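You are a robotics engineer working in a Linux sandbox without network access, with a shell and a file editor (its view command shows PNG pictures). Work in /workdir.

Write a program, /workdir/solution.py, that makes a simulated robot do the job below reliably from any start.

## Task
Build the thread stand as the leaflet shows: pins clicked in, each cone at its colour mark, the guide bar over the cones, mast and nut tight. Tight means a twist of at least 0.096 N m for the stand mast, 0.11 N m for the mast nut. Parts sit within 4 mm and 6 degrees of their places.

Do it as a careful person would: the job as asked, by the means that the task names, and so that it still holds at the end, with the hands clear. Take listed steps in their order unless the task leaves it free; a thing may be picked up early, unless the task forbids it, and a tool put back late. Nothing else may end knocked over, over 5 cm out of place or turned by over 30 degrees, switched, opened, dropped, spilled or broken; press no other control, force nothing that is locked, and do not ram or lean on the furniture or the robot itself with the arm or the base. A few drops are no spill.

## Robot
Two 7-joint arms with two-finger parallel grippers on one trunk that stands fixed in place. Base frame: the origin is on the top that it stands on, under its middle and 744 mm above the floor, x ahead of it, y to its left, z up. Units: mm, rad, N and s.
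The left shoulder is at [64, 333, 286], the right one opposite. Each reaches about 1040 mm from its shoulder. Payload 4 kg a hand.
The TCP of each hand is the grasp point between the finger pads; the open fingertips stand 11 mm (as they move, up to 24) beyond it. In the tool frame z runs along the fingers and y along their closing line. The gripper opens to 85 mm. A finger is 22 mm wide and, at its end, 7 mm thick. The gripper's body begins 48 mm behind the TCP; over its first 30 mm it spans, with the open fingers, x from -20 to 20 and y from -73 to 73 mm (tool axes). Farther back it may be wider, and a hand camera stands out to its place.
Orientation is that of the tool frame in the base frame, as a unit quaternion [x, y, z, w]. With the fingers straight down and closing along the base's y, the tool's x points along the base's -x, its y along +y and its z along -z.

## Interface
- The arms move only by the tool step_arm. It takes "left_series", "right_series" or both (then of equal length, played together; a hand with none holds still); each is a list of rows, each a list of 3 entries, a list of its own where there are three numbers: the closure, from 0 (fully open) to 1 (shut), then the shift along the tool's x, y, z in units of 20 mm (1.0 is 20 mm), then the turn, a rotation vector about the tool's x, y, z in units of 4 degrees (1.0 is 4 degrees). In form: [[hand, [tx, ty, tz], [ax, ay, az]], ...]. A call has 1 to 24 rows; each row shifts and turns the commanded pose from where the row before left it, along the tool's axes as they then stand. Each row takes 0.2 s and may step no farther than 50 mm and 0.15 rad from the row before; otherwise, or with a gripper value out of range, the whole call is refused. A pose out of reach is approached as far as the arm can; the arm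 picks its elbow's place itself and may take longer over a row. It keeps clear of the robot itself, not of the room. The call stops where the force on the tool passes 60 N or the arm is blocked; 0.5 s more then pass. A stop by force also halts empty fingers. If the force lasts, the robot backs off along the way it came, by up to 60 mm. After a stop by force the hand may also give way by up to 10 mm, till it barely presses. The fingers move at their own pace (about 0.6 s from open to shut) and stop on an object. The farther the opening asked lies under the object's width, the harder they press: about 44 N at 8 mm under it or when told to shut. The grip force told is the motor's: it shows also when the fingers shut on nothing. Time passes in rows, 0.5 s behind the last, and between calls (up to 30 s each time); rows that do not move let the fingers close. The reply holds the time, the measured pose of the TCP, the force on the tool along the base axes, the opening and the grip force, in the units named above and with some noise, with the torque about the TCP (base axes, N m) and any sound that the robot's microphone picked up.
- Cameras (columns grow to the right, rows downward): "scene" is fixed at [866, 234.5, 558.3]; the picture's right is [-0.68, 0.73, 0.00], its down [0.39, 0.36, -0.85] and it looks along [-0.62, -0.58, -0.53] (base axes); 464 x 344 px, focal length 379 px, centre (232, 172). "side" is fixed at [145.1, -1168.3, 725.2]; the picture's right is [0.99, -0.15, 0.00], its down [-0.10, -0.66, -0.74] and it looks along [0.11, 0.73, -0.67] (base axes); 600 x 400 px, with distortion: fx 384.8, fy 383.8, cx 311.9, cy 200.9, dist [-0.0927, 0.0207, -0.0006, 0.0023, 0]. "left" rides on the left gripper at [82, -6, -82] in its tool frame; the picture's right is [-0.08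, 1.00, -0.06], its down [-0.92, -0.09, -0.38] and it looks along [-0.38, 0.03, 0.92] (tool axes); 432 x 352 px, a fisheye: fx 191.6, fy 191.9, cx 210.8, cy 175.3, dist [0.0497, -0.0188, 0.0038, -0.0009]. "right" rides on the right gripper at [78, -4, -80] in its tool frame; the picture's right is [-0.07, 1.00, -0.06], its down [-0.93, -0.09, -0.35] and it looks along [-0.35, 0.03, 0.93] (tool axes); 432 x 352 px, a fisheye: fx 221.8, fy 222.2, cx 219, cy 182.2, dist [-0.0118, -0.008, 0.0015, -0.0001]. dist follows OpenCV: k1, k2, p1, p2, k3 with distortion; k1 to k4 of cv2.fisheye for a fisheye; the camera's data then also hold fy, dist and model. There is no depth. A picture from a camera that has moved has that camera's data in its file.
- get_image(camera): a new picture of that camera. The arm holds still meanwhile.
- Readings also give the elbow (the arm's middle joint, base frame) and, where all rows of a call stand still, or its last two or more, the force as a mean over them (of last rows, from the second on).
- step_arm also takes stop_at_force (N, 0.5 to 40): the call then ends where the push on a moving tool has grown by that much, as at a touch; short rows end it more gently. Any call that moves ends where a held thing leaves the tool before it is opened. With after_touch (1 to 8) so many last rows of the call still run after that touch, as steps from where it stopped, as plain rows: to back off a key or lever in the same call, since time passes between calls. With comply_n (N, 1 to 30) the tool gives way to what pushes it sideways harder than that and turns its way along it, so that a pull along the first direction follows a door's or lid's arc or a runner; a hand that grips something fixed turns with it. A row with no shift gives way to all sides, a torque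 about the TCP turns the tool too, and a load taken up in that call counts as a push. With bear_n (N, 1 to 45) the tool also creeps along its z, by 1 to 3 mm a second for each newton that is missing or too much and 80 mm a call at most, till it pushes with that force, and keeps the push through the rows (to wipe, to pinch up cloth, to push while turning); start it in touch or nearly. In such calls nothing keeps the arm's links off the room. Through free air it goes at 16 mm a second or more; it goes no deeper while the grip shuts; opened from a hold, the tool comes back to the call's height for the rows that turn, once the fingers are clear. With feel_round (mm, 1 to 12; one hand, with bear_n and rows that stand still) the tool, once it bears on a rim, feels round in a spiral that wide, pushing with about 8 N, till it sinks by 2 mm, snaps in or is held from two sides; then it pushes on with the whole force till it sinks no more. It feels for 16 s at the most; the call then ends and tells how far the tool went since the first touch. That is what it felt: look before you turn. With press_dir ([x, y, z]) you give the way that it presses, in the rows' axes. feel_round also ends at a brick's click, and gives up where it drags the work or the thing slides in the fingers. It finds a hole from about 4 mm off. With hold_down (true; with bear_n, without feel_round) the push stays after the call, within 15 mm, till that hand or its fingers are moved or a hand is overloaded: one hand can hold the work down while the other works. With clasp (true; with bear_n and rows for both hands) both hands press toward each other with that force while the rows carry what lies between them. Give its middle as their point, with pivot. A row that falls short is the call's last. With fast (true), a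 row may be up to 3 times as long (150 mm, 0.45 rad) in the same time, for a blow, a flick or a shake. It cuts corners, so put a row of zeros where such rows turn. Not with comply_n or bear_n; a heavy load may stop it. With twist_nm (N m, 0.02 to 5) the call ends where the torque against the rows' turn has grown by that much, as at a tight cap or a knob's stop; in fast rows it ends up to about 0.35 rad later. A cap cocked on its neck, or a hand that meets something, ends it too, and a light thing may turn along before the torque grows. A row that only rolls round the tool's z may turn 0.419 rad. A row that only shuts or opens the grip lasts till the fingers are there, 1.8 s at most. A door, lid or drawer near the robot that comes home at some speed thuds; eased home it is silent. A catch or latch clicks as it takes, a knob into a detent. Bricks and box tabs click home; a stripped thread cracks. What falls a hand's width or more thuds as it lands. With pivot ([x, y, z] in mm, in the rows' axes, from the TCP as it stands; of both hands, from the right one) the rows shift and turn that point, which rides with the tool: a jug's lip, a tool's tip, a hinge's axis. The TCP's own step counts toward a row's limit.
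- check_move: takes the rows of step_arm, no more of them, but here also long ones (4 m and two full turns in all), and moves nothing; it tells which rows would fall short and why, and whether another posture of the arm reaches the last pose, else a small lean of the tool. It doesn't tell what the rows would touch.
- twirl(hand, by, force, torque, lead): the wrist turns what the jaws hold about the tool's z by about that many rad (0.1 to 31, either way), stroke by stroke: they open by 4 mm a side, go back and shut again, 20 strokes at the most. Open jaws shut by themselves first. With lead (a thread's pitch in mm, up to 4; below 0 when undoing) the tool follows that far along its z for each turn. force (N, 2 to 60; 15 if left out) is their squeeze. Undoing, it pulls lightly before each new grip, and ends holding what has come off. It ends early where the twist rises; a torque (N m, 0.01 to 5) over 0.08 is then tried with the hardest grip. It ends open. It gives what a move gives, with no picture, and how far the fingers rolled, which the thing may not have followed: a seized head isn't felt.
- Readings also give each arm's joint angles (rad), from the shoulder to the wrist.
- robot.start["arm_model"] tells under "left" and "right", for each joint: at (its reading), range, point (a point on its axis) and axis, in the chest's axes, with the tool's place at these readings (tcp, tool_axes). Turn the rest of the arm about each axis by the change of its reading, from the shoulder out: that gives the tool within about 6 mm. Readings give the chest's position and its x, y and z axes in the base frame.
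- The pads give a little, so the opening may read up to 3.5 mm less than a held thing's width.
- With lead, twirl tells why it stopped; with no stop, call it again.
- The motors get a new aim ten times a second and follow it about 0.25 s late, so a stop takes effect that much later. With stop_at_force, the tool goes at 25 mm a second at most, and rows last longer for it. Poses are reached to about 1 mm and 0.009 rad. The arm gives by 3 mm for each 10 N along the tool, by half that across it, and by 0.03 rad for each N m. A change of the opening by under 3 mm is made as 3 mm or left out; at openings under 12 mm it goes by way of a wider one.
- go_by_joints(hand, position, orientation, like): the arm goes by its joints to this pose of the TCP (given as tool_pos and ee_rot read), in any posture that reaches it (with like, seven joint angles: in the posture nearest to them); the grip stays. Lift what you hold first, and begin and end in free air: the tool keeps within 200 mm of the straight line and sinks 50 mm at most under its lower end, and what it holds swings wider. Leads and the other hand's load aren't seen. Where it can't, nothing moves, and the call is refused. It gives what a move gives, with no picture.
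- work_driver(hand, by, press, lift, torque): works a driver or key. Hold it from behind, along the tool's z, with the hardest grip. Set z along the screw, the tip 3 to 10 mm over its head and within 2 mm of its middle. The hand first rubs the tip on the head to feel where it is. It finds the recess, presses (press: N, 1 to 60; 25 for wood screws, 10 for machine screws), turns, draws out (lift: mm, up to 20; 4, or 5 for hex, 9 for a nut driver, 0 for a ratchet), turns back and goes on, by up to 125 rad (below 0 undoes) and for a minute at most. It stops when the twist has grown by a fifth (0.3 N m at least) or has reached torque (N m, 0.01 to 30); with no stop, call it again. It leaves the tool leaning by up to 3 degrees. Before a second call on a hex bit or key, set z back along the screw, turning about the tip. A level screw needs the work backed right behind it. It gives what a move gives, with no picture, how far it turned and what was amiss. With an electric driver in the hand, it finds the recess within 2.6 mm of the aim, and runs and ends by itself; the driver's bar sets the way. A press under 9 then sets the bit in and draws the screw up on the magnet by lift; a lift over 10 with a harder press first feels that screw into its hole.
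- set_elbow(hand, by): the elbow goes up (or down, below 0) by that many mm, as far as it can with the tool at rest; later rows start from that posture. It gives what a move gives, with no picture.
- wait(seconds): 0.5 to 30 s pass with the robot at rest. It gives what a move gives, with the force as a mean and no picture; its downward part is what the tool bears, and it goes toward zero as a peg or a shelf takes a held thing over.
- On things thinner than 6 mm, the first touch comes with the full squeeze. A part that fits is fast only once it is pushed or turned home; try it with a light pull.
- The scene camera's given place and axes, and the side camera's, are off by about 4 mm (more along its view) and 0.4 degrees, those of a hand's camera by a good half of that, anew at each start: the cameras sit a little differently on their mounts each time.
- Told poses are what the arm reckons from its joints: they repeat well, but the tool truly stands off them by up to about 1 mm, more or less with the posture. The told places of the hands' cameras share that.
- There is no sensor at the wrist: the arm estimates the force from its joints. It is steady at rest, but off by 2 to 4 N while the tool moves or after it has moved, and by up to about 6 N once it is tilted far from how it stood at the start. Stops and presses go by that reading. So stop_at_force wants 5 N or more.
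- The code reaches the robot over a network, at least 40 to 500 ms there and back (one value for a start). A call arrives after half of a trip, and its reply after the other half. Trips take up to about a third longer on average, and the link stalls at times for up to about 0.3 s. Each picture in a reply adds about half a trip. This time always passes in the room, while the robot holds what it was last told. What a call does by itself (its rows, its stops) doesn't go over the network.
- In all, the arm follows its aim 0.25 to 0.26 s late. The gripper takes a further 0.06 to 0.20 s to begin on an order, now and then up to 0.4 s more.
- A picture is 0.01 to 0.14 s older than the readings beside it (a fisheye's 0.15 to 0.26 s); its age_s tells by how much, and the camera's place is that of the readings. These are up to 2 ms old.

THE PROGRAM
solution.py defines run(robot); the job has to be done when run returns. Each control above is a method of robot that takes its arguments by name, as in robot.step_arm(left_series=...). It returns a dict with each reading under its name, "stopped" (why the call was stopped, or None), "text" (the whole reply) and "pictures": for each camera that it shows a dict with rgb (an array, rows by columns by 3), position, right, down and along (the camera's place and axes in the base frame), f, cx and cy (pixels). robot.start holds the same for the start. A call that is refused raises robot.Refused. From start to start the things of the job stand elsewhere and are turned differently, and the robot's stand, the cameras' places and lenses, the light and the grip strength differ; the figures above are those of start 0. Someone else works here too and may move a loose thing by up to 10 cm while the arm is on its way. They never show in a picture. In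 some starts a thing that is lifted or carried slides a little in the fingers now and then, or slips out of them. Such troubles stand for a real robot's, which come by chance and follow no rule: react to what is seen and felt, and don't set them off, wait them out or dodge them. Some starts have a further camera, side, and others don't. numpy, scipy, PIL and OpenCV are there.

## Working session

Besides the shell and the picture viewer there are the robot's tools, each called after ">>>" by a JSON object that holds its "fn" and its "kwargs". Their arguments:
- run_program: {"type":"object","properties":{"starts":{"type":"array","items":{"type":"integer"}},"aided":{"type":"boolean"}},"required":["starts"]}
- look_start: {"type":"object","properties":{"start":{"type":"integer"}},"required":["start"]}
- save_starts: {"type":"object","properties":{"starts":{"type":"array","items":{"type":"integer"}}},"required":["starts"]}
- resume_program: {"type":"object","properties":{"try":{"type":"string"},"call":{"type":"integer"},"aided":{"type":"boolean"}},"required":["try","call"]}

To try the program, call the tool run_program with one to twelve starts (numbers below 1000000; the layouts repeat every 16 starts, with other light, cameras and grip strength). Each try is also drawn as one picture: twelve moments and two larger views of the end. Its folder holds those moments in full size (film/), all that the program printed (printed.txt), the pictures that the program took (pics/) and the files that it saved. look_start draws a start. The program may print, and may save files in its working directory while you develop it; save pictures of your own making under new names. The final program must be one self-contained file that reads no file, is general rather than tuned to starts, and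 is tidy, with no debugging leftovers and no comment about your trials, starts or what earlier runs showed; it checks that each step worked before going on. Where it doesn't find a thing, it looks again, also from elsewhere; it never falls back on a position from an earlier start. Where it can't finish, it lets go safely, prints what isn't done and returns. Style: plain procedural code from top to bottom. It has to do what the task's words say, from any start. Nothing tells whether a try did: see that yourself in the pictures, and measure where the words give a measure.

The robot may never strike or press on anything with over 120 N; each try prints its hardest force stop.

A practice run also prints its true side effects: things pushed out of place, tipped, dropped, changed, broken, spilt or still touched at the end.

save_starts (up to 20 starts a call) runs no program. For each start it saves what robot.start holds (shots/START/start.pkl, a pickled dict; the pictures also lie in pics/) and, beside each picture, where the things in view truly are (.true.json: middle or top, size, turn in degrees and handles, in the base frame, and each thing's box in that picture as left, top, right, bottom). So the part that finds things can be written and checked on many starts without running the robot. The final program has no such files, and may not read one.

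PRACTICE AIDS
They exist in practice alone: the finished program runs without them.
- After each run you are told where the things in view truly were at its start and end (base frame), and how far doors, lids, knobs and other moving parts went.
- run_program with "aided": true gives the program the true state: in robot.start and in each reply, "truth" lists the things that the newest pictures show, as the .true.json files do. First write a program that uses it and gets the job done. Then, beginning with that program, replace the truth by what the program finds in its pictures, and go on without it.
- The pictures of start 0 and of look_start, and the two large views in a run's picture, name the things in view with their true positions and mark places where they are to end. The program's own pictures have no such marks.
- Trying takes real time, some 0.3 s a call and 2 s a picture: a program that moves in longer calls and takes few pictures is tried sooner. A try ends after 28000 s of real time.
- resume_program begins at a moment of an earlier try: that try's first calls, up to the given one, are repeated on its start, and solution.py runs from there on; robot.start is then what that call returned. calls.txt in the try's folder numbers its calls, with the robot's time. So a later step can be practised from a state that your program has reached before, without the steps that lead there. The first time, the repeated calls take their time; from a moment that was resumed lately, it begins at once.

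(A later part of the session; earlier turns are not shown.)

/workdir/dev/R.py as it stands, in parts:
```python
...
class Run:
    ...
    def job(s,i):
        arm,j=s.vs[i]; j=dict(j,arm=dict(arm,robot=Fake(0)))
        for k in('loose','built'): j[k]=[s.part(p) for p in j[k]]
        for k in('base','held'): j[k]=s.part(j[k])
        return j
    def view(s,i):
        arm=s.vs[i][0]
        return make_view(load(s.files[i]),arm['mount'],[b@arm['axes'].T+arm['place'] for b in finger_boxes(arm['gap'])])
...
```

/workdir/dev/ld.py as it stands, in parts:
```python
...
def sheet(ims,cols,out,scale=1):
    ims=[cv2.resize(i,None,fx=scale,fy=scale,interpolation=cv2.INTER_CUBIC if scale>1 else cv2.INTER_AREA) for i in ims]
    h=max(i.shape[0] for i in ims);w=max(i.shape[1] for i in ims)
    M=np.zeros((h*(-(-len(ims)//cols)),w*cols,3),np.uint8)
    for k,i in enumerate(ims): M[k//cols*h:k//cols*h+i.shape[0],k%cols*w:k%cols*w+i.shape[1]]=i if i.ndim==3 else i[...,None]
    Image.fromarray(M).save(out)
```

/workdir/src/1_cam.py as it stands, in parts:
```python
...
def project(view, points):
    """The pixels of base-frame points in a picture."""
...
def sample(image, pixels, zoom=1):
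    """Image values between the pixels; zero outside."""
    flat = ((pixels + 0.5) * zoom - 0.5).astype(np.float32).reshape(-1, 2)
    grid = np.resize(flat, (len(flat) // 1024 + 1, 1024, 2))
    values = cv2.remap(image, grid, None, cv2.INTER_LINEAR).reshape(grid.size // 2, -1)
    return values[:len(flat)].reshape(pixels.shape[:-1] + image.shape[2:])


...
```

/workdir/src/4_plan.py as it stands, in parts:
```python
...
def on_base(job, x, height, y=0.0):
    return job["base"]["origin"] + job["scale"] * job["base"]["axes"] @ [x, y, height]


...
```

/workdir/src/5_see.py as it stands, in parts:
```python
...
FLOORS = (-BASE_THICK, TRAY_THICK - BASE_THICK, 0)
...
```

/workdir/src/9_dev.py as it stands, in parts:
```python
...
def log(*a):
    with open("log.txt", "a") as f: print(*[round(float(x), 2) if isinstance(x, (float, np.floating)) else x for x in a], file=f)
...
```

View /workdir/dev/a.png

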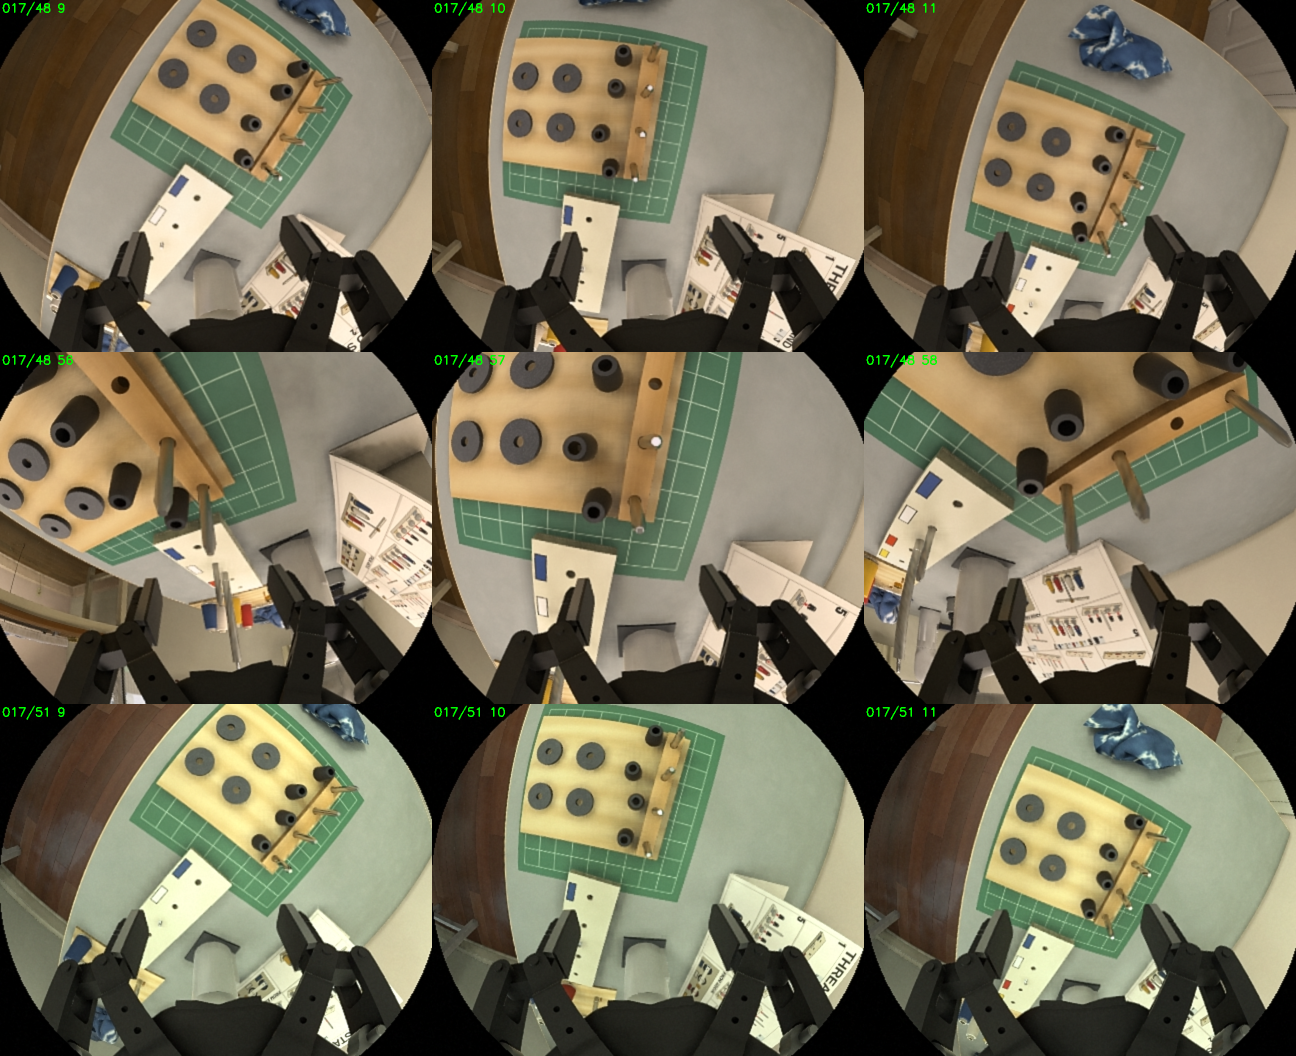

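```bash
cd /workdir && cat > dev/sb.py <<'E'
import sys,re
# sb.py 017/53 [from-step-label] [n]: only the steps with setbacks, compact
name=sys.argv[1].replace('/','_start');n=int(sys.argv[3]) if len(sys.argv)>3 else 60
t=open(f'/workdir/runs/{name}/log.txt').read()
out=[]
blocks=t.split('===== ')[1:]
for i,b in enumerate(blocks):
    if 'SETBACK' in b or 'search' in b or 'FAULT' in b or not b.split('\n')[0].endswith(' 0'):
        for l in ('== '+b).split('\n'):
            if not l or l.startswith(('   .','travel','  wall','off','depth','pressed')): continue
            if l.startswith('stand') and float(l.split()[1])>.45: continue
            if l.startswith('  view'): out[-1]+=' v'+l.split()[1];continue
            l=re.sub(r'array|\(|\)','',l);l=re.sub(r'\.(?=[,\]])','',l);l=re.sub(r' +',' ',l).replace('[ ','[').replace(', ',',')
            if l.startswith('search'): l=re.sub(r'\.\d+(?=[ \]])','',l)[:118]
            out.append(l[:150] if not l.startswith('exam') else l[:l.rindex('[')])
s=sys.argv[2] if len(sys.argv)>2 else ''
k=next(i for i,l in enumerate(out) if l.startswith('== '+s))
print('\n'.join(out[k:k+n]))
E
python dev/sb.py 017/49 "" 32; echo; python dev/sb.py 017/54 "" 70
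```

```text
== holder 128.0 0
plan holder 6.54 lean -8.0 tilt 0.0 True [9.01 125.16 16.67] v59
hover holder -0.04 [-0.54 -2.1 0. ]
SETBACK the holder is not where it was
== holder 128.0 1 v60 v61 v62
search holder [228 -737 3] 0 [0.79,[243,-695,3],1,0.78,[243,-695,1],0,0.76,[243,-695,6],1,0.69,[244,-695,4],0,0.25,[25 v63 v64 v65
examined holder 0.79 [243.57 -694.99 3.83] [0. -0. 1] bottom -13.71 
plan holder 6.52 lean -8.0 tilt 0.0 True [9.01 125.16 16.67] v66
hover holder 0.8 [0.04 0.37 0. ]
gap 26.8 27.45 29.4 v67
held 0.81 [1. 0.15 0. ] free 0.84 [0.27 0.11 1.52] [-0. 0.57 -0. ] v68
placed 0.38 [-0.19 -0.61 -0.74] [0. 0. 0] high 0.38 -0.74
== cone 52.0 0
plan cone 7.88 lean -16.0 tilt 0.0 True [3.69 50.84 8.82] v72
hover cone 0.76 [0.25 -0.09 0. ]
gap 42.0 42.15 31.7
FAULT 14,'carry' 0.57,79
SETBACK the cone is not in the fingers
== cone 52.0 1 v73 v74 v75
search cone [282 -404 3] 0 [0.7,[315,-270,19],94,0.7,[315,-271,20],94,0.69,[314,-271,22],95,0.66,[314,-272,25],96,0.53 v76 v77 v78
examined cone 0.73 [316. -270.94 20.3 ] [0.99 -0.09 -0.09] bottom -24.06 
plan cone 27.91 lean -48.0 tilt 95.23 True [3.69 50.84 16.67] v79
hover cone 0.8 [0.38 -0.03 0. ]
gap 48.0 45.1 36.1
SETBACK the fingers did not close on the cone
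== cone 52.0 2 v80 v81 v82
search cone [282 -404 3] 0 [0.7,[315,-270,20],94,0.69,[314,-270,21],95,0.69,[314,-271,22],95,0.65,[314,-272,25],97,0.5 v83 v84 v85
examined cone 0.73 [315.85 -270.15 20.27] [0.99 -0.1 -0.09] bottom -24.26 
plan cone 37.58 lean 64.0 tilt 95.34 True [3.69 50.84 40.19] v86
hover cone 0.59 [-0.44 0.1 0. ]
gap 47.5 45.1 35.8 v87
stand 0.32 [-0.32 -0.2 0. ] -0.14 v88 v89 v90

== pad 52.0 0
plan pad 44.82 lean -24.0 tilt 0.0 True [-8.84 47.94 68.44] v41
hover pad 0.78 [-0.8 0.2 0. ]
floor [-0.05 -0.54 -1.98]
gap 50.4 50.62 18.0
SETBACK the pad is not in the fingers
== pad 52.0 1 v42 v43 v44
search pad [277 351 0] 0 [0.45,[333,202,-8],1,0.42,[334,204,-5],1,0.26,[333,207,0],0,0.26,[332,211,8],2,0.14,[199,131, v45 v46 v47
examined pad 0.45 [333.41 202.77 -7.52] [0.01 0. 1. ] bottom -21.25 
plan pad 45.06 lean -24.0 tilt 0.0 True [-8.84 47.94 68.44] v48
hover pad 0.63 [-0.06 0.34 0. ]
floor [0.18 0.3 -1.47]
gap 49.2 50.62 12.4
SETBACK the pad is not in the fingers
== pad 52.0 2 v49 v50 v51
search pad [277 351 0] 0 [0.44,[333,203,-8],1,0.4,[333,205,-4],1,0.25,[332,208,0],0,0.18,[331,211,10],1,0.15,[200,124, v52 v53 v54
examined pad 0.47 [332.36 203.72 -7.62] [0. -0.02 1. ] bottom -21.73 
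plan pad 58.35 lean -8.0 tilt 0.0 True [-8.84 47.94 68.44] v55
hover pad 0.55 [0.08 -0.46 0. ]
floor [-0.17 0.11 -2.92]
gap 48.1 50.62 9.2 v56
held 0.49 [-0.48 0.02 0. ] free 0.49 [-0.25 0.02 -0.19] [0. 0.76 0. ] v57
placed 0.49 [-0.11 -0.06 -1.26] [0. 0. 0] high 0.49 -1.26
== holder 128.0 0
plan holder 6.45 lean -8.0 tilt 0.0 True [-21.84 117.99 8.44] v73
hover holder 0.68 [-0.06 -0.1 0. ]
gap 26.4 26.25 33.4
FAULT 12,'carry' 0.22,146
SETBACK the holder is not in the fingers
== holder 128.0 1 v74 v75 v76
search holder [277 351 0] 0 [0.68,[322,144,15],93,0.67,[322,142,11],92,0.59,[322,146,19],94,0.45,[283,138,8],93,0.36,[ v77 v78 v79
examined holder 0.6 [321.61 143.88 14.75] [-0.99 -0.03 -0.1 ] bottom -13.77 
plan holder 52.33 lean -75.0 tilt 95.61 False [130.73 -62.47 -6.63] v80
hover holder 0.61 [0.23 -0.1 0. ]
floor [-0.5 -0.37 -1.84]
gap 26.0 26.25 32.8
== holder 128.0 2 v81 v82 v83
search holder [277 351 0] 0 [0.62,[353,279,5],95,0.61,[353,279,8],97,0.37,[352,281,23],100,0.34,[350,317,8],93,0.31,[3 v84 v85 v86
examined holder 0.58 [353.15 278.73 6.17] [-0.16 0.98 -0.08] bottom -22.0 
plan holder 17.11 lean -48.0 tilt 94.37 True [-21.84 117.99 8.44] v87
hover holder 0.78 [-1.06 0.72 0. ]
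floor [-0.04 -0.16 -1.45]
gap 26.8 26.25 32.3 v88
held 0.64 [0.28 -0.22 0. ] free 0.65 [-1.88 0.04 1.74] [0. -5.2 0. ] v89
placed 0.36 [0.16 0.03 0.56] [0. 0. 0] high 0.36 0.56
== cone -52.0 0
plan cone 6.3 lean -16.0 tilt 0.0 True [8.87 -47.93 8.44] v90
hover cone 0.52 [0.22 0.43 0. ]
gap 39.5 40.31 29.6
FAULT 13,'carry' 0.28,194
SETBACK the cone is not in the fingers
== cone -52.0 1 v91 v92 v93
search cone [277 351 0] 0 [0.7,[321,507,17],95,0.69,[321,506,19],96,0.39,[319,499,32],96,0.38,[312,510,22],95,0.35,[31 v94 v95 v96
examined cone 0.59 [320.98 507.2 17.26] [0.9 -0.42 -0.09] bottom -21.82 
plan cone 26.72 lean -48.0 tilt 95.13 True [8.87 -47.93 15.94] v97
hover cone 0.74 [0.24 -0.11 0. ]
gap 45.6 43.12 36.7 v98
held 0.62 [0.5 0.42 0. ] free 0.55 [-1.15 0.25 1.05] [0. -3.05 0. ] v99
placed 0.54 [0.46 -0.7 0.24] [0. 0. 0] high 0.54 0.24
== cone 52.0 0
plan cone 6.64 lean -16.0 tilt 0.0 True [-8.77 47.95 8.44] v100
hover cone 0.66 [0.11 0.52 0. ]
gap 39.1 40.31 36.2
FAULT 14,'carry' 0.72,128 v101
placed 0.14 [0.89 0.81 -4.57] [0. 0. 0] high 0.11 27.89 v102 v103
placed 0.07 [0.76 0.24 -2.79] [0. 0. 0] high 0.04 2.82
SETBACK the cone is not on its seat
== cone 52.0 1 v104 v105 v106
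search cone [277 351 0] 0 [0.6,[300,414,16],94,0.58,[299,413,18],95,0.47,[297,410,17],94,0.47,[299,412,25],98,0.46,[29 v107 v108 v109
examined cone 0.62 [300.2 414.74 16.41] [0.47 0.88 -0.09] bottom -22.78 
```

```bash
cd /workdir && python dev/sb.py 017/55 "" 90 | grep -v "^search\|^==\|SETB" | cut -c1-80; python dev/sb.py 017/57 "" 44| cut -c1-110; grep "^gap 4[6-9]\|^gap 5" runs/017_start5[2457]/log.txt runs/017_start49/log.txt | cut -c15- | tr '\n' ';'
```

```text
plan pad 42.27 lean -8.0 tilt 0.0 True [5.65 -49.75 70.28] v40
hover pad 0.72 [-1.33 0.4 0. ]
floor [-0.24 -0.27 -2.1 ]
gap 51.6 51.99 13.0
FAULT 5,'carry' 0.05,185
examined pad 0.43 [354.75 159.3 -8.97] [0.01 0.01 1. ] bottom -21.99 
plan pad 48.38 lean 0.0 tilt 0.0 True [5.65 -49.75 70.28] v47
hover pad 0.45 [-0.29 -0.02 0. ]
floor [-0.15 -0.18 5.22]
gap 47.5 51.99 0.1
examined pad 0.41 [354.11 158.03 -8.83] [0.01 0.03 1. ] bottom -22.37 
plan pad 42.77 lean -8.0 tilt 0.0 True [5.65 -49.75 70.28] v54
hover pad 0.54 [-0.5 0.13 0. ]
floor [-0.12 0.14 4.85]
gap 47.5 51.99 1.3
examined pad 0.45 [354.05 158.09 -8.78] [0.01 0.03 1. ] bottom -22.22 
plan pad 53.35 lean 0.0 tilt 0.0 True [5.65 -49.75 70.28] v61
hover pad 0.47 [-0.3 0.07 0. ]
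floor [-0.25 -0.16 4.93]
gap 47.5 51.99 0.6
examined pad 0.47 [352.59 156.89 -8.86] [0.01 0.02 1. ] bottom -22.24 
plan pad 42.52 lean -8.0 tilt 0.0 True [5.65 -49.75 70.28] v68
hover pad 0.5 [-0.46 0.35 0. ]
floor [-0.23 -0.7 5.18]
gap 47.5 51.99 1.0
examined pad 0.49 [352.3 156.84 -8.84] [0.02 0.02 1. ] bottom -22.25 
plan pad 52.59 lean -8.0 tilt 0.0 True [5.65 -49.75 70.28] v75
hover pad 0.57 [-0.05 -0.06 0. ]
floor [1.16 -0.83 5.06]
gap 47.5 51.99 0.3
examined pad 0.48 [352.43 156.53 -8.87] [0.02 0.02 1. ] bottom -22.21 
plan pad 42.35 lean -8.0 tilt 0.0 True [5.65 -49.75 70.28] v82
hover pad 0.56 [-0.1 -0.1 0. ]
floor [0.31 -0.17 5.09]
gap 48.0 51.99 0.9
examined pad 0.45 [351.62 158.34 -8.71] [0.01 0. 1. ] bottom -21.83 
plan pad 46.91 lean -8.0 tilt 0.0 True [5.65 -49.75 70.28] v89
hover pad 0.57 [0.11 -0.04 0. ]
floor [1. -0.34 4.93]
gap 48.0 51.99 1.3
examined pad 0.48 [351.66 158.63 -8.69] [0.01 0.01 1. ] bottom -21.8 
plan pad 43.29 lean -8.0 tilt 0.0 True [5.65 -49.75 70.28] v96
hover pad 0.46 [0.01 -0.48 0. ]
floor [-0.06 -0.88 5.11]
gap 47.5 51.99 0.4
== pad -52.0 0
plan pad 42.34 lean 8.0 tilt 0.0 True [-4.49 -48.24 68.01] v38
hover pad 0.61 [0.59 -0.17 0. ]
floor [-0.15 -0.72 -2.77]
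gap 50.0 50.31 24.5
FAULT 5,'carry' 0.24,0
SETBACK the pad is not in the fingers
== pad -52.0 1 v39 v40 v41
search pad [300 -940 -1] 0 [0.53,[453,-867,-1],0,0.2,[241,-833,9],1,0.19,[240,-831,3],0,0.15,[333,-1119,-1],0,
examined pad 0.68 [452.98 -867.05 -1.36] [0.01 0.01 1. ] bottom -13.65 
plan pad 42.34 lean 8.0 tilt 0.0 True [-4.49 -48.24 68.01] v45
hover pad 0.65 [-0.02 0.12 0. ]
floor [0.24 0. -2.93]
gap 50.0 50.31 25.2 v46
held 0.51 [-0.5 -0.17 0. ] free 0.53 [-3.32 -0.27 4.21] [0. -14.55 -0. ] v47
placed 0.62 [-0.08 0.44 -1.27] [0. 0. 0] high 0.62 -1.27
== pad -128.0 0
plan pad 36.65 lean 0.0 tilt 0.0 True [-11.08 -118.73 68.01] v51
hover pad 0.67 [-0.15 0.12 0. ]
floor [0.09 -0.16 -2.98]
gap 50.0 50.31 24.6
FAULT 7,'carry' 0.55,121 v52
placed 0.04 [0.02 0.25 0.38] [0. 0. 0] high 0.04 21.71 v53 v54
placed 0.01 [0.77 0.64 -1.79] [0. 0. 0] high 0.03 50.06
SETBACK the pad is not on its seat
== pad -128.0 1 v55 v56 v57
search pad [358 -625 -1] 0 [0.29,[292,-787,12],1,0.26,[285,-791,-9],1,0.21,[290,-788,-2],4,0.2,[241,-831,10],2
examined pad 0.58 [291.59 -784.04 9. ] [-0.06 -0.42 0.91] bottom -13.32 
plan pad 47.56 lean 0.0 tilt 24.79 True [-10.79 -118.76 68.01] v61
hover pad 0.46 [0.03 0.19 0. ]
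floor [0.29 0.13 0.54]
gap 45.6 50.31 0.1
SETBACK the pad is not in the fingers
== pad -128.0 2 v62 v63 v64
search pad [300 -940 -1] 0 [0.45,[282,-806,-2],2,0.44,[282,-806,-5],3,0.33,[282,-807,-1],0,0.31,[283,-809,5],1
examined pad 0.5 [282.2 -806.35 -1.35] [0.01 0.01 1. ] bottom -13.63 
plan pad 38.47 lean 0.0 tilt 0.0 True [-10.79 -118.76 68.01] v68
hover pad 0.7 [0.38 -0.54 0. ]
floor [0.38 -0.38 -2.66]
gap 50.0 50.31 24.8 v69
held 0.52 [-0.32 -0.27 -0. ] free 0.54 [-0.45 -0.27 0.16] [0. -0.91 -0. ] v70
placed 0.52 [-0. 0.07 -1.1 ] [0. 0. 0] high 0.52 -1.1
== pad 128.0 0
SETBACK no grip suits the pad
52/log.txt:gap 50.4 50.51 18.3;52/log.txt:gap 50.4 50.51 19.1;52/log.txt:gap 50.4 50.51 18.6;52/log.txt:gap 50.4 50.51 18.3;52/log.txt:gap 50.4 50.51 18.2;52/log.txt:gap 50.4 50.51 18.6;54/log.txt:gap 50.7 50.62 15.8;54/log.txt:gap 50.4 50.62 18.0;54/log.txt:gap 49.2 50.62 12.4;54/log.txt:gap 48.1 50.62 9.2;54/log.txt:gap 50.4 50.62 15.9;54/log.txt:gap 50.4 50.62 18.2;54/log.txt:gap 46.0 43.12 36.4;55/log.txt:gap 51.6 51.99 13.0;55/log.txt:gap 47.5 51.99 0.1;55/log.txt:gap 47.5 51.99 1.3;55/log.txt:gap 47.5 51.99 0.6;55/log.txt:gap 47.5 51.99 1.0;55/log.txt:gap 47.5 51.99 0.3;55/log.txt:gap 48.0 51.99 0.9;55/log.txt:gap 48.0 51.99 1.3;55/log.txt:gap 47.5 51.99 0.4;57/log.txt:gap 50.0 50.31 24.5;57/log.txt:gap 50.0 50.31 25.2;57/log.txt:gap 50.0 50.31 24.2;57/log.txt:gap 50.0 50.31 24.6;57/log.txt:gap 50.0 50.31 24.8;49/log.txt:gap 52.8 52.94 21.4;49/log.txt:gap 52.8 52.94 21.7;49/log.txt:gap 52.8 52.94 21.3;49/log.txt:gap 52.8 52.94 21.7;49/log.txt:gap 48.0 45.1 36.1;49/log.txt:gap 47.5 45.1 35.8;
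```

```bash
cd /workdir && python dev/sb.py 017/57 "pad 128" 16| cut -c1-110; grep "^detect\|^loose" runs/017_start57/log.txt | sed 's/array//g;s/  */ /g' | cut -c1-420; grep -A7 "view 54" runs/017_start55/log.txt | cut -c1-200; cd dev; python R.py 3 1 017/55:44,47,54 017/57:9-11,58,59,61
```

```text
== pad 128.0 0
SETBACK no grip suits the pad
== pad 128.0 1 v71 v72 v73
search pad [300 -940 -1] 0 [0.43,[282,-806,-2],2,0.42,[282,-806,-6],2,0.31,[282,-807,-1],0,0.29,[283,-808,6],1
examined pad 0.46 [282.23 -806.5 -1.08] [-0.01 0. 1. ] bottom -13.16 
plan pad 54.17 lean 0.0 tilt 0.0 True [10.86 118.75 68.01] v77
hover pad 0.45 [-0.11 0.42 0. ]
SETBACK the fingers met something above the pad
== pad 128.0 2 v78 v79 v80
search pad [300 -940 -1] 0 [0.43,[283,-806,-2],2,0.42,[282,-806,-6],2,0.32,[283,-807,-1],0,0.23,[280,-811,12],
examined pad 0.48 [282.23 -806.31 -0.97] [0.01 -0.01 1. ] bottom -13.21 
SETBACK no grip suits the pad
== pad 128.0 3 v84 v85 v86
search pad [300 -940 -1] 0 [0.44,[282,-806,-5],2,0.43,[283,-806,-2],1,0.32,[283,-806,-1],0,0.32,[283,-808,5],1
examined pad 0.51 [282.33 -806.5 -1.09] [-0. -0.01 1. ] bottom -13.2 
plan pad 56.94 lean 0.0 tilt 0.0 True [10.86 118.75 68.01] v90
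detect cone [0.81 0.79 0.7 0.54 0.22 0.2 0.19]
detect pad [0.7 0.67 0.63 0.62 0.44 0.41 0.41]
detect holder [0.78 0.77 0.75 0.7 0.18 0.15 0.15]
detect bar [0.74 0.74 0.43 0.43]
detect mast [0.5 0.22 0.18 0.17]
detect nut [0.6 0.3 0.29 0.29]
detect pin [0.49 0.46 0.43 0.36 0.26 0.25 0.25]
loose [('cone', ([ 363.56, -305.68, -1.07])), ('cone', ([ 426.36, -248.84, -1.22])), ('cone', ([ 337.47, -227.98, -1.03])), ('cone', ([ 438.71, -312.74, -0.99])), ('pad', ([ 374.45, -872.06, -1.28])), ('pad', ([ 379.14, -955.28, -1.31])), ('pad', ([ 453.85, -867.44, -1.22])), ('pad', ([ 458.49, -950.55, -1.25])), ('holder', ([ 292.14, -895.65, -0.95])), ('holder', ([ 319.54, -1001.17, -1.09])), ('holder', ([ 314.09, 
  view 54
hover pad 0.54 [-0.5   0.13  0.  ]
   . 759.4 l [354.4, 157.8, 31.6] F [-0.2, -1.2, 0.5] g 62.4 0.1 q [ 0.4  0.6 -0.   2.1 -0.1  0.5 -0.5]
   . 760.8 l [355.2, 158.3, 18.9] F [-1.5, -0.4, 5.5] g 62.9 1.2 q [ 0.4  0.7 -0.   2.1 -0.1  0.5 -0.4]
   . 762.6 l [354.8, 158.4, 18.8] F [1.0, -0.4, 3.5] g 62.9 0.5 q [ 0.4  0.7 -0.1  2.1 -0.1  0.5 -0.4] stopped in row 5 (left hand): TOUCH
floor [-0.12  0.14  4.85]
   . 763.6 l [355.8, 158.7, 21.2] F [0.9, -1.0, -0.3] g 62.4 0.0 q [ 0.4  0.7 -0.   2.1 -0.1  0.5 -0.4]
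   . 765.2 l [356.0, 157.9, 22.2] F [1.7, -3.0, 3.2] g 47.5 1.3 q [ 0.4  0.7 -0.   2.1 -0.1  0.5 -0.4]
```

View /workdir/dev/a.png

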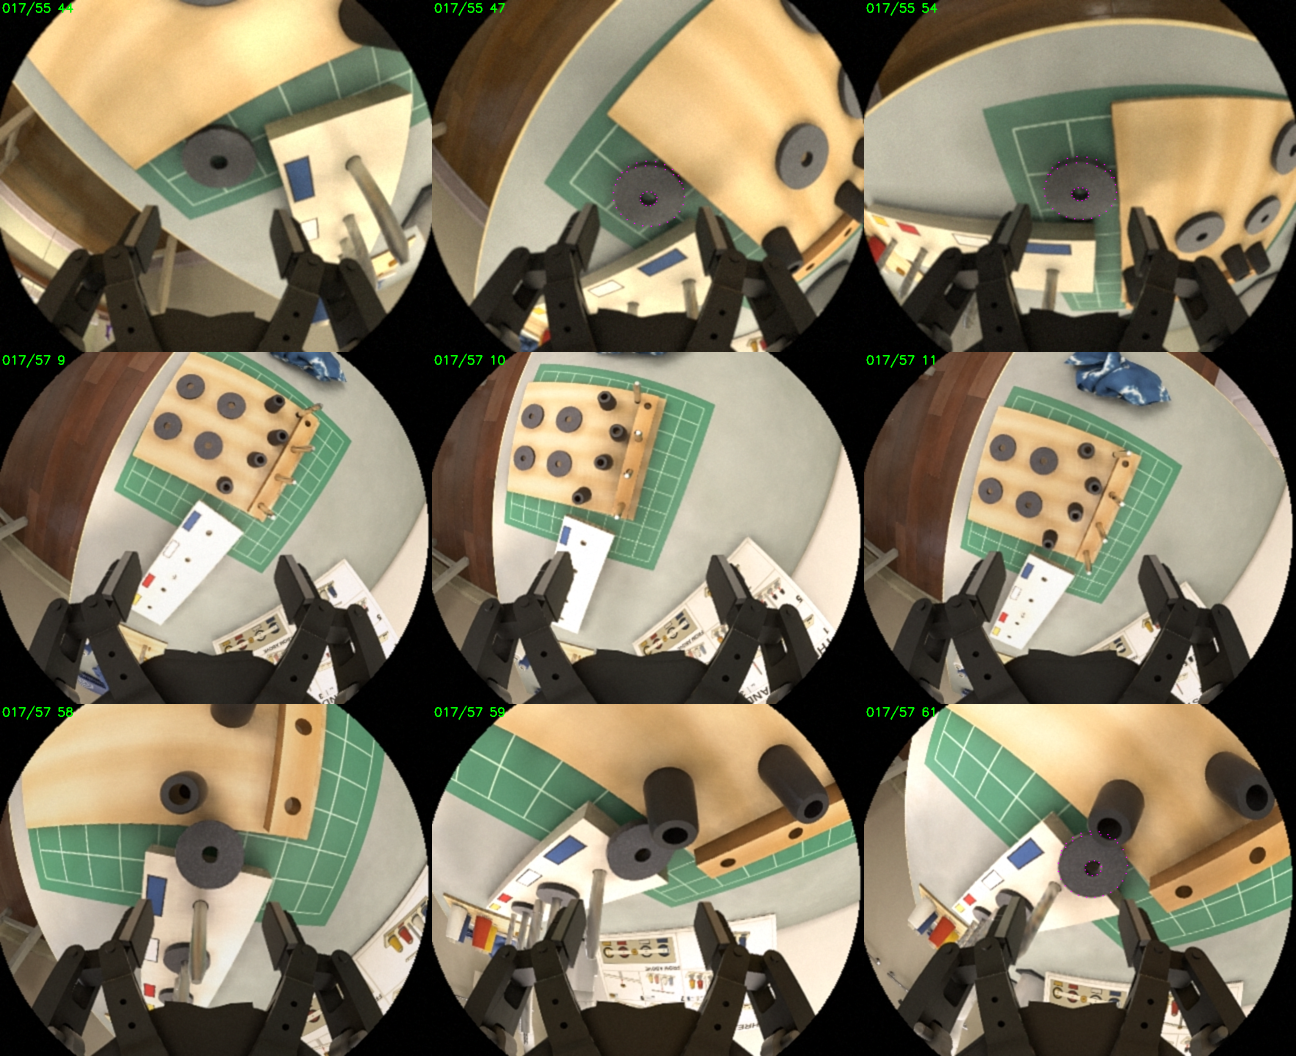

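```bash
cd /workdir && python dev/sb.py 017/53 "" 56 | grep -v "^==\|^gap\|^held\|^placed" | cut -c1-125; echo; python dev/sb.py 017/59 "" 60 | grep -v "^==\|^gap\|^held\|^placed"| cut -c1-125; python dev/sb.py 017/52 "holder -128" 10 | cut -c1-110
```

```text
plan mast 0.02 lean 0.0 tilt 0.04 True [0. 0. 4.91] v18
hover mast 0.48 [0.1 -0.1 0. ]
FAULT 0,'carry' 0.74,49
SETBACK the mast is not in the fingers
search mast [258 -387 0 ] 0 [0.58,[233,-341,14],0,0.45,[233,-341,0],0,0.44,[233,-341,-11],0,0.35,[233,-341,0],0,0.29,[ v22 v2
examined mast 0.58 [233.49 -341.66 13.89] [-0. -0. 1] bottom -0.29 
plan mast 0.25 lean -0.0 tilt 0.18 True [0. 0. 4.91] v25
hover mast 0.55 [-0.45 0.06 0. ]
plan pin 6.81 lean -16.0 tilt 0.04 True [-8.85 -50.33 -8.85] v29
hover pin 0.58 [-0.76 0.68 0. ]
FAULT 1,'carry' 0.04,184
SETBACK the pin is not in the fingers
search holder [171. -714 0 ] 0 [0.72,[129,-630,1],0,0.71,[129,-630,0],0,0.71,[129,-630,3],1,0.64,[123,-572,1],0,0.64,[ v33 v3
examined holder 0.66 [129.25 -629.94 0.49] [0. -0. 1] bottom -13.75  v36 v37 v38
examined holder 0.6 [123.13 -571.93 0.8 ] [-0.01 0. 1. ] bottom -13.48 
search pin [171. -714 0 ] 0 [0.41,[99,-645,6],88,0.36,[99,-644,1],92,0.34,[102,-645,14],92,0.27,[90,-538,8],89,0.27,[9 v39 v4
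examined pin 0.39 [99.21 -644.25 7.07] [-0.12 0.99 -0.03] bottom -14.9 
plan pin 6.82 lean -16.0 tilt 0.16 True [-8.85 -50.33 -8.85] v42
hover pin 0.46 [0.04 0.84 0. ]
plan pin 7.15 lean -16.0 tilt 0.12 True [8.9 50.32 -8.85] v46
hover pin 0.39 [-0.14 0.14 0. ]
FAULT 2,'carry' 0.07,0
SETBACK the pin is not in the fingers
search pin [171. -714 0 ] 0 [0.33,[45,-569,0],0,0.32,[84,-544,-6],93,0.31,[178,-499,10],23,0.24,[63,-676,16],91,0.24,[ v50 v5
examined pin 0.39 [45.16 -568.05 0.3 ] [-0.01 -0.01 1. ] bottom -13.92 
plan pin 7.15 lean -16.0 tilt 0.64 True [8.9 50.32 -8.85] v53
hover pin 0.4 [0.03 0.14 0. ]
plan pin 2.42 lean -8.0 tilt 0.09 True [-21.85 -123.88 -8.85] v59
hover pin 0.55 [-0.17 0.89 0. ]
FAULT 3,'hover' 1 v61

plan pin 5.85 lean -8.0 tilt 0.19 True [-4.58 -50.08 -8.7 ] v22
hover pin 0.59 [0.07 -0.09 0. ]
FAULT 1,'carry' 0.32,0
SETBACK the pin is not in the fingers
search pin [216 -725 5] 0 [0.27,[213,-442,15],35,0.23,[109,-795,5],0,0.18,[207,-514,15],22,0.17,[147,-556,13],89,0.15, v26 v2
examined pin 0.28 [212.6 -441.55 17.64] [0.14 -0.35 0.93] bottom -3.43  v29 v30 v31
examined pin 0.42 [108.96 -796.34 5.52] [-0. 0.01 1. ] bottom -13.61 
plan pin 5.85 lean -8.0 tilt 0.63 True [-4.58 -50.08 -8.7 ] v32
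hover pin 0.6 [-0.05 0.1 0. ]
plan pin 7.59 lean -24.0 tilt 0.21 True [4.65 50.07 -8.7 ] v36
hover pin 0.54 [-0.66 -0.5 0. ]
FAULT 2,'carry' 0.66,0
SETBACK the pin is not in the fingers
search pin [216 -725 5] 0 [0.27,[112,-734,6],0,0.23,[109,-732,5],2,0.19,[148,-556,13],88,0.17,[109,-732,18],2,0.17,[20 v40 v4
examined pin 0.4 [111.03 -735.63 5.33] [-0. 0.02 1. ] bottom -13.83 
plan pin 7.58 lean -24.0 tilt 0.92 True [4.65 50.07 -8.7 ] v43
hover pin 0.5 [0.03 0.46 0. ]
plan pin 0.02 lean -0.0 tilt 0.05 True [-11.22 -123.27 -8.7 ] v47
hover pin 0.54 [-0.66 0.22 0. ]
FAULT 3,'carry' 0.41,124 v48
SETBACK the pin is not on its seat
search pin [275 -398 5] 0 [0.28,[203,-569,11],90,0.27,[216,-579,3],91,0.26,[223,-571,11],92,0.26,[201,-571,5],87,0.25, v54 v5
examined pin 0.31 [208.25 -578.81 4.95] [1. -0.03 0.01] bottom -19.83 
plan pin 0.02 lean -0.0 tilt 0.23 True [-11.36 -123.25 -8.7 ] v57
hover pin 0.38 [-0.78 -0.52 0. ]
SETBACK no grip suits the pin
search pin [216 -725 5] 0 [0.32,[186,-558,5],89,0.32,[199,-570,3],88,0.32,[173,-560,16],89,0.31,[185,-563,21],92,0.31, v64 v6
examined pin 0.37 [186.41 -557.67 5.52] [0.99 -0.1 0.02] bottom -18.86 
SETBACK no grip suits the pin
search pin [216 -725 5] 0 [0.33,[165,-559,15],89,0.33,[185,-563,20],92,0.32,[200,-574,10],92,0.32,[199,-570,3],89,0.32 v70 v7
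examined pin 0.28 [164.77 -560.32 16.92] [1. -0.08 0.02] bottom -7.68  v73 v74 v75
examined pin 0.33 [290.99 -581.8 5.07] [-1. 0.04 0.01] bottom -19.49 
SETBACK no grip suits the pin
== holder -128.0 0
plan holder 6.34 lean -8.0 tilt 0.0 True [17.53 -118.43 8.42] v104
hover holder 0.73 [-0.49 -0.45 0. ]
gap 24.8 26.19 35.7 v105
held 0.69 [-0.19 0.02 0. ] free 0.69 [-0.14 0.02 0.03] [-0. 0.19 -0. ]
FAULT 11,'hover' 1 v106
placed 0.45 [-0.34 0.2 0.37] [0. 0. 0] high 0.45 0.37
== holder 128.0 0
SETBACK no grip suits the holder
== holder 128.0 1 v107 v108 v109
```

```bash
cd /workdir && python dev/sb.py 017/53 "pin 128" 8| cut -c1-125; python dev/sb.py 017/52 "holder 128" 6 | cut -c1-125; python dev/sb.py 017/50 "" 12 | cut -c1-125; cd dev; python R.py 4 0.75 017/59:27,51,52,54,55,64 017/53:39,40 017/52:107,110,111 017/48:26; cd ..; ls runs/017_start59/film
```

```text
== pin 128.0 0
SETBACK no grip suits the pin
== pin 128.0 1 v63 v64 v65
search pin [171. -714 0 ] 0 [0.4,[100,-645,6],88,0.39,[99,-644,3],88,0.32,[92,-554,16],92,0.29,[67,-662,16],91,0.28,[6 v66 v6
examined pin 0.39 [99.13 -644.02 6.7 ] [-0.12 0.99 -0.05] bottom -17.19 
SETBACK no grip suits the pin
== pin 128.0 2 v69 v70 v71
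search pin [171. -714 0 ] 0 [0.39,[99,-645,7],88,0.39,[99,-644,4],87,0.32,[92,-555,16],92,0.28,[65,-668,16],90,0.27,[9 v72 v7
== holder 128.0 0
SETBACK no grip suits the holder
== holder 128.0 1 v107 v108 v109
search holder [253 317 6] 0 [0.43,[245,445,17],97,0.37,[245,447,14],95,0.36,[217,426,36],95,0.35,[234,418,12],96,0.35, v110 v
examined holder 0.5 [244.82 446.76 13.4 ] [0.26 -0.96 -0.09] bottom -21.57 
SETBACK no grip suits the holder
== pin -52.0 0 v22 v23 v24
search pin [244 -384 2] 0 [0.27,[126,-279,-1],89,0.25,[129,-282,7],89,0.24,[127,-267,-0],90,0.23,[131,-269,8],90,0.22, v25 v2
examined pin 0.34 [130.02 -355.55 16.83] [0.09 1. 0. ] bottom -4.66 
plan pin 7.23 lean -24.0 tilt 0.1 True [-4.68 -49.84 -8.66] v28
hover pin 0.45 [-0.57 -0.37 0. ]
gap 11.6 11.55 33.5 v29
held 0.47 [-0.53 -0.55 0. ] free 0.48 [1.56 -0.55 -0.79] [-0. 1.57 -0. ] v30
placed 0.54 [-0.08 0.07 8.13] [0.1 -0.16 0. ] high 0.54 8.42 v31
placed 0.44 [0.15 0.19 5.39] [0.05 0.01 0. ] high 0.44 9.54
== pin 128.0 0
SETBACK no grip suits the pin
== pin 128.0 1 v40 v41 v42
00_0s.png
01_49s.png
02_86s.png
03_158s.png
04_239s.png
05_346s.png
06_505s.png
07_717s.png
08_957s.png
09_1179s.png
10_1389s.png
11_1619s.png
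```

View /workdir/dev/a.png

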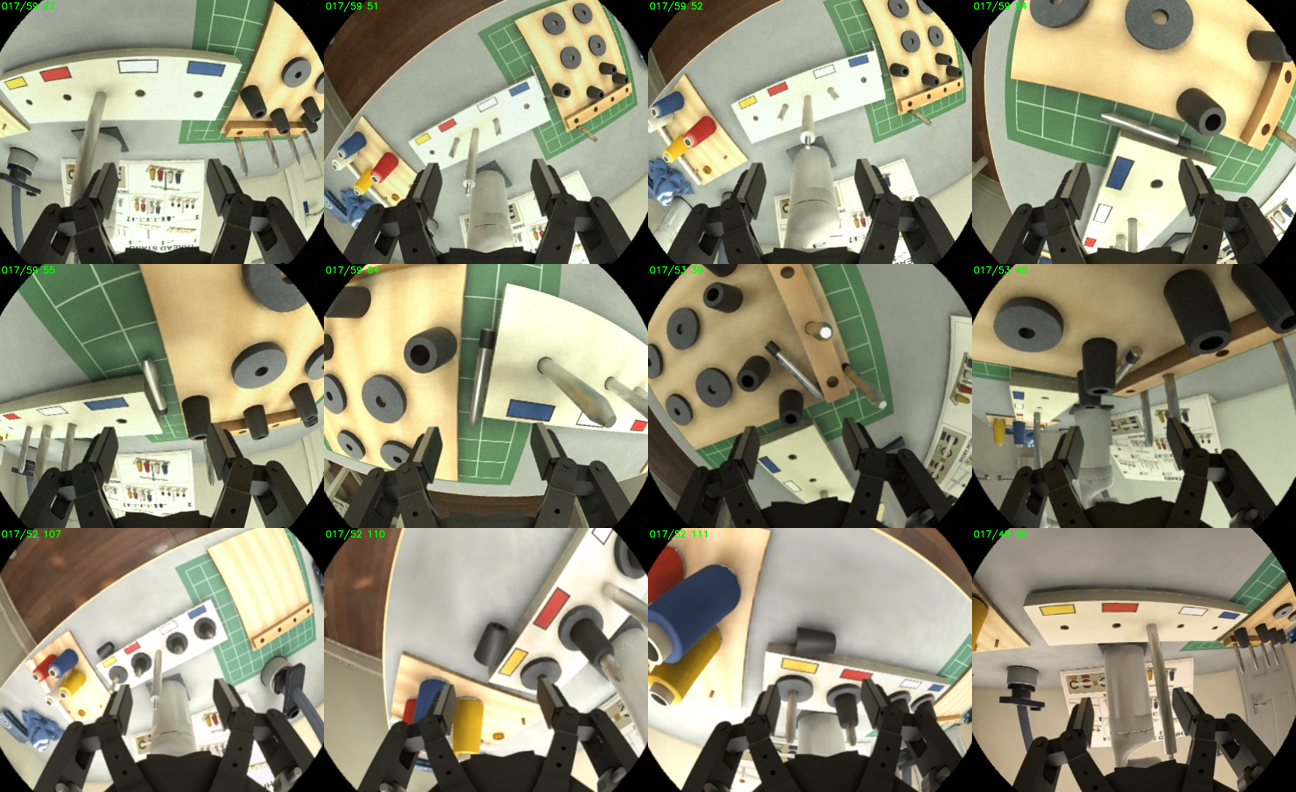

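```bash
cd /workdir/dev && cat > p7.py <<'E'
from R import *
ims=[]
for name in sys.argv[1:]:
    r=Run(name.replace('/','_start'));j=r.job(18);print(name,j['scale'])
    for x,idx in ((-343,(9,10,11)),(343,(15,16,17))):
        c=on_base(j,x,FLOORS[1],-30);g=np.arange(-215,215,1.)
        X,Y=np.meshgrid(g,-g);P=c+np.stack([X,Y,0*X],-1)@j['base']['axes'].T
        t=w=0
        for i in idx:
            v=r.view(i);px=project(v,P);o=sample(v['open'],px)[...,None];t=t+o*sample(v['rgb'],px);w=w+o
        im=(t/(w+1e-6)).astype(np.uint8)
        for k in range(-200,201,50): cv2.line(im,(k+215,0),(k+215,6),(0,0,255));cv2.line(im,(0,k+215),(6,k+215),(0,0,255))
        ims.append(im)
sheet(ims[::2]+ims[1::2],len(ims)//2,'a.png',1)
E
python p7.py 017/48 017/49 017/54; cd ..; sed -n '/view 24/,/view 29/p' runs/017_start48/log.txt | grep "^   \.\|view\|travel" | cut -c1-130
```

```text
017/48 0.9599287491102395
017/49 0.9803323956548423
017/54 0.9374692911338725
  view 24
travel [ 208.92 -315.72  180.22] top 220.22 400 2
   . 395.9 r [208.6, -315.5, 220.5] F [0.5, -1.5, 0.6] g 69.9 0.1 q [ 0.  -0.3 -0.   2.4 -0.   1.  -1.2]
   . 396.9 r [208.8, -315.5, 180.5] F [0.9, -0.9, -0.6] g 69.9 0.0 q [ 0.  -0.2 -0.   2.5 -0.   0.9 -1.2]
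   . 398.0 r [208.8, -315.5, 180.4] F [0.9, -2.0, -1.1] g 69.9 0.0 q [ 0.  -0.2 -0.   2.5 -0.   0.8 -1.2]
  view 25
travel [ 269.38 -340.45  134.48] top 214.48 400 2
   . 399.6 r [208.0, -315.6, 214.6] F [0.7, -1.5, -1.3] g 69.9 0.0 q [ 0.  -0.3 -0.   2.4 -0.   1.  -1.2]
   . 404.0 r [269.2, -340.5, 214.9] F [3.1, 0.0, -1.8] g 69.9 0.1 q [-0.1  0.5 -0.   1.8  0.   1.6 -0. ]
   . 405.5 r [269.1, -340.2, 134.5] F [2.4, 0.5, -1.7] g 69.9 0.1 q [-0.1  0.7  0.   1.9  0.   1.4  0. ]
   . 406.5 r [269.3, -340.3, 135.0] F [1.8, 0.2, -2.6] g 69.9 0.0 q [-0.1  0.7  0.   1.9  0.   1.4  0. ]
  view 26
travel [ 220.63 -337.74  148.68] top 135.0 400 2
   . 409.6 r [220.2, -337.9, 148.5] F [0.7, -1.9, -1.3] g 69.9 0.1 q [ 0.2  0.1 -0.   2.4  0.2  0.9  0.3]
   . 410.7 r [220.4, -338.0, 148.5] F [0.8, -1.8, -1.4] g 69.9 0.1 q [ 0.2  0.1 -0.   2.4  0.2  0.9  0.3]
   . 411.8 r [220.4, -338.0, 148.5] F [0.8, -2.0, -1.3] g 69.9 0.0 q [ 0.2  0.1 -0.   2.4  0.2  0.9  0.3]
  view 27
   . 419.2 r [220.2, -338.1, 148.4] F [1.6, -0.1, -2.2] g 26.0 0.1 q [ 0.2  0.1 -0.   2.4  0.2  0.9  0.3]
travel [ 231.61 -352.51  143.97] top 263.97 400 2
   . 421.2 r [219.9, -337.3, 263.9] F [0.6, -1.6, -1.0] g 26.0 0.1 q [ 0.2 -0.1 -0.   2.2  0.1  1.4  0.4]
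   . 424.1 r [231.8, -352.8, 263.7] F [0.7, 0.3, -0.3] g 26.0 0.0 q [-0.5  0.5 -0.   1.9 -0.2  1.8 -0.2]
   . 425.8 r [231.5, -352.5, 143.6] F [1.1, 0.7, 1.9] g 26.0 0.1 q [-0.5  0.8  0.   2.  -0.2  1.4 -0.1]
   . 426.8 r [231.5, -352.6, 144.1] F [1.2, 0.7, 2.2] g 26.0 0.0 q [-0.5  0.8  0.   2.  -0.2  1.4 -0.1]
  view 28
   . 428.8 r [231.3, -352.3, 194.2] F [2.8, 0.0, 0.1] g 26.0 0.1 q [-0.5  0.6  0.   2.  -0.2  1.6 -0.1]
   . 430.2 r [231.9, -351.2, 194.0] F [5.5, 2.6, 0.9] g 70.4 0.1 q [-0.5  0.6  0.   2.  -0.2  1.6 -0.1]
travel [ 249.52 -324.29  263.57] top 254.0 400 2
   . 431.6 r [231.0, -352.7, 254.9] F [2.2, -0.3, 1.0] g 69.9 0.0 q [-0.5  0.5  0.   1.9 -0.2  1.7 -0.2]
   . 434.7 r [249.1, -323.9, 263.8] F [2.8, -2.3, 2.2] g 69.9 0.0 q [-0.  -0.2 -0.   2.2 -0.   1.2  0. ]
   . 435.8 r [249.1, -324.0, 263.7] F [2.8, -2.4, 2.1] g 69.9 0.1 q [-0.  -0.2 -0.   2.2 -0.   1.2  0. ]
   . 436.8 r [249.1, -324.0, 263.7] F [2.7, -2.3, 2.0] g 69.9 0.0 q [-0.  -0.2 -0.   2.2 -0.   1.2  0. ]
  view 29
```

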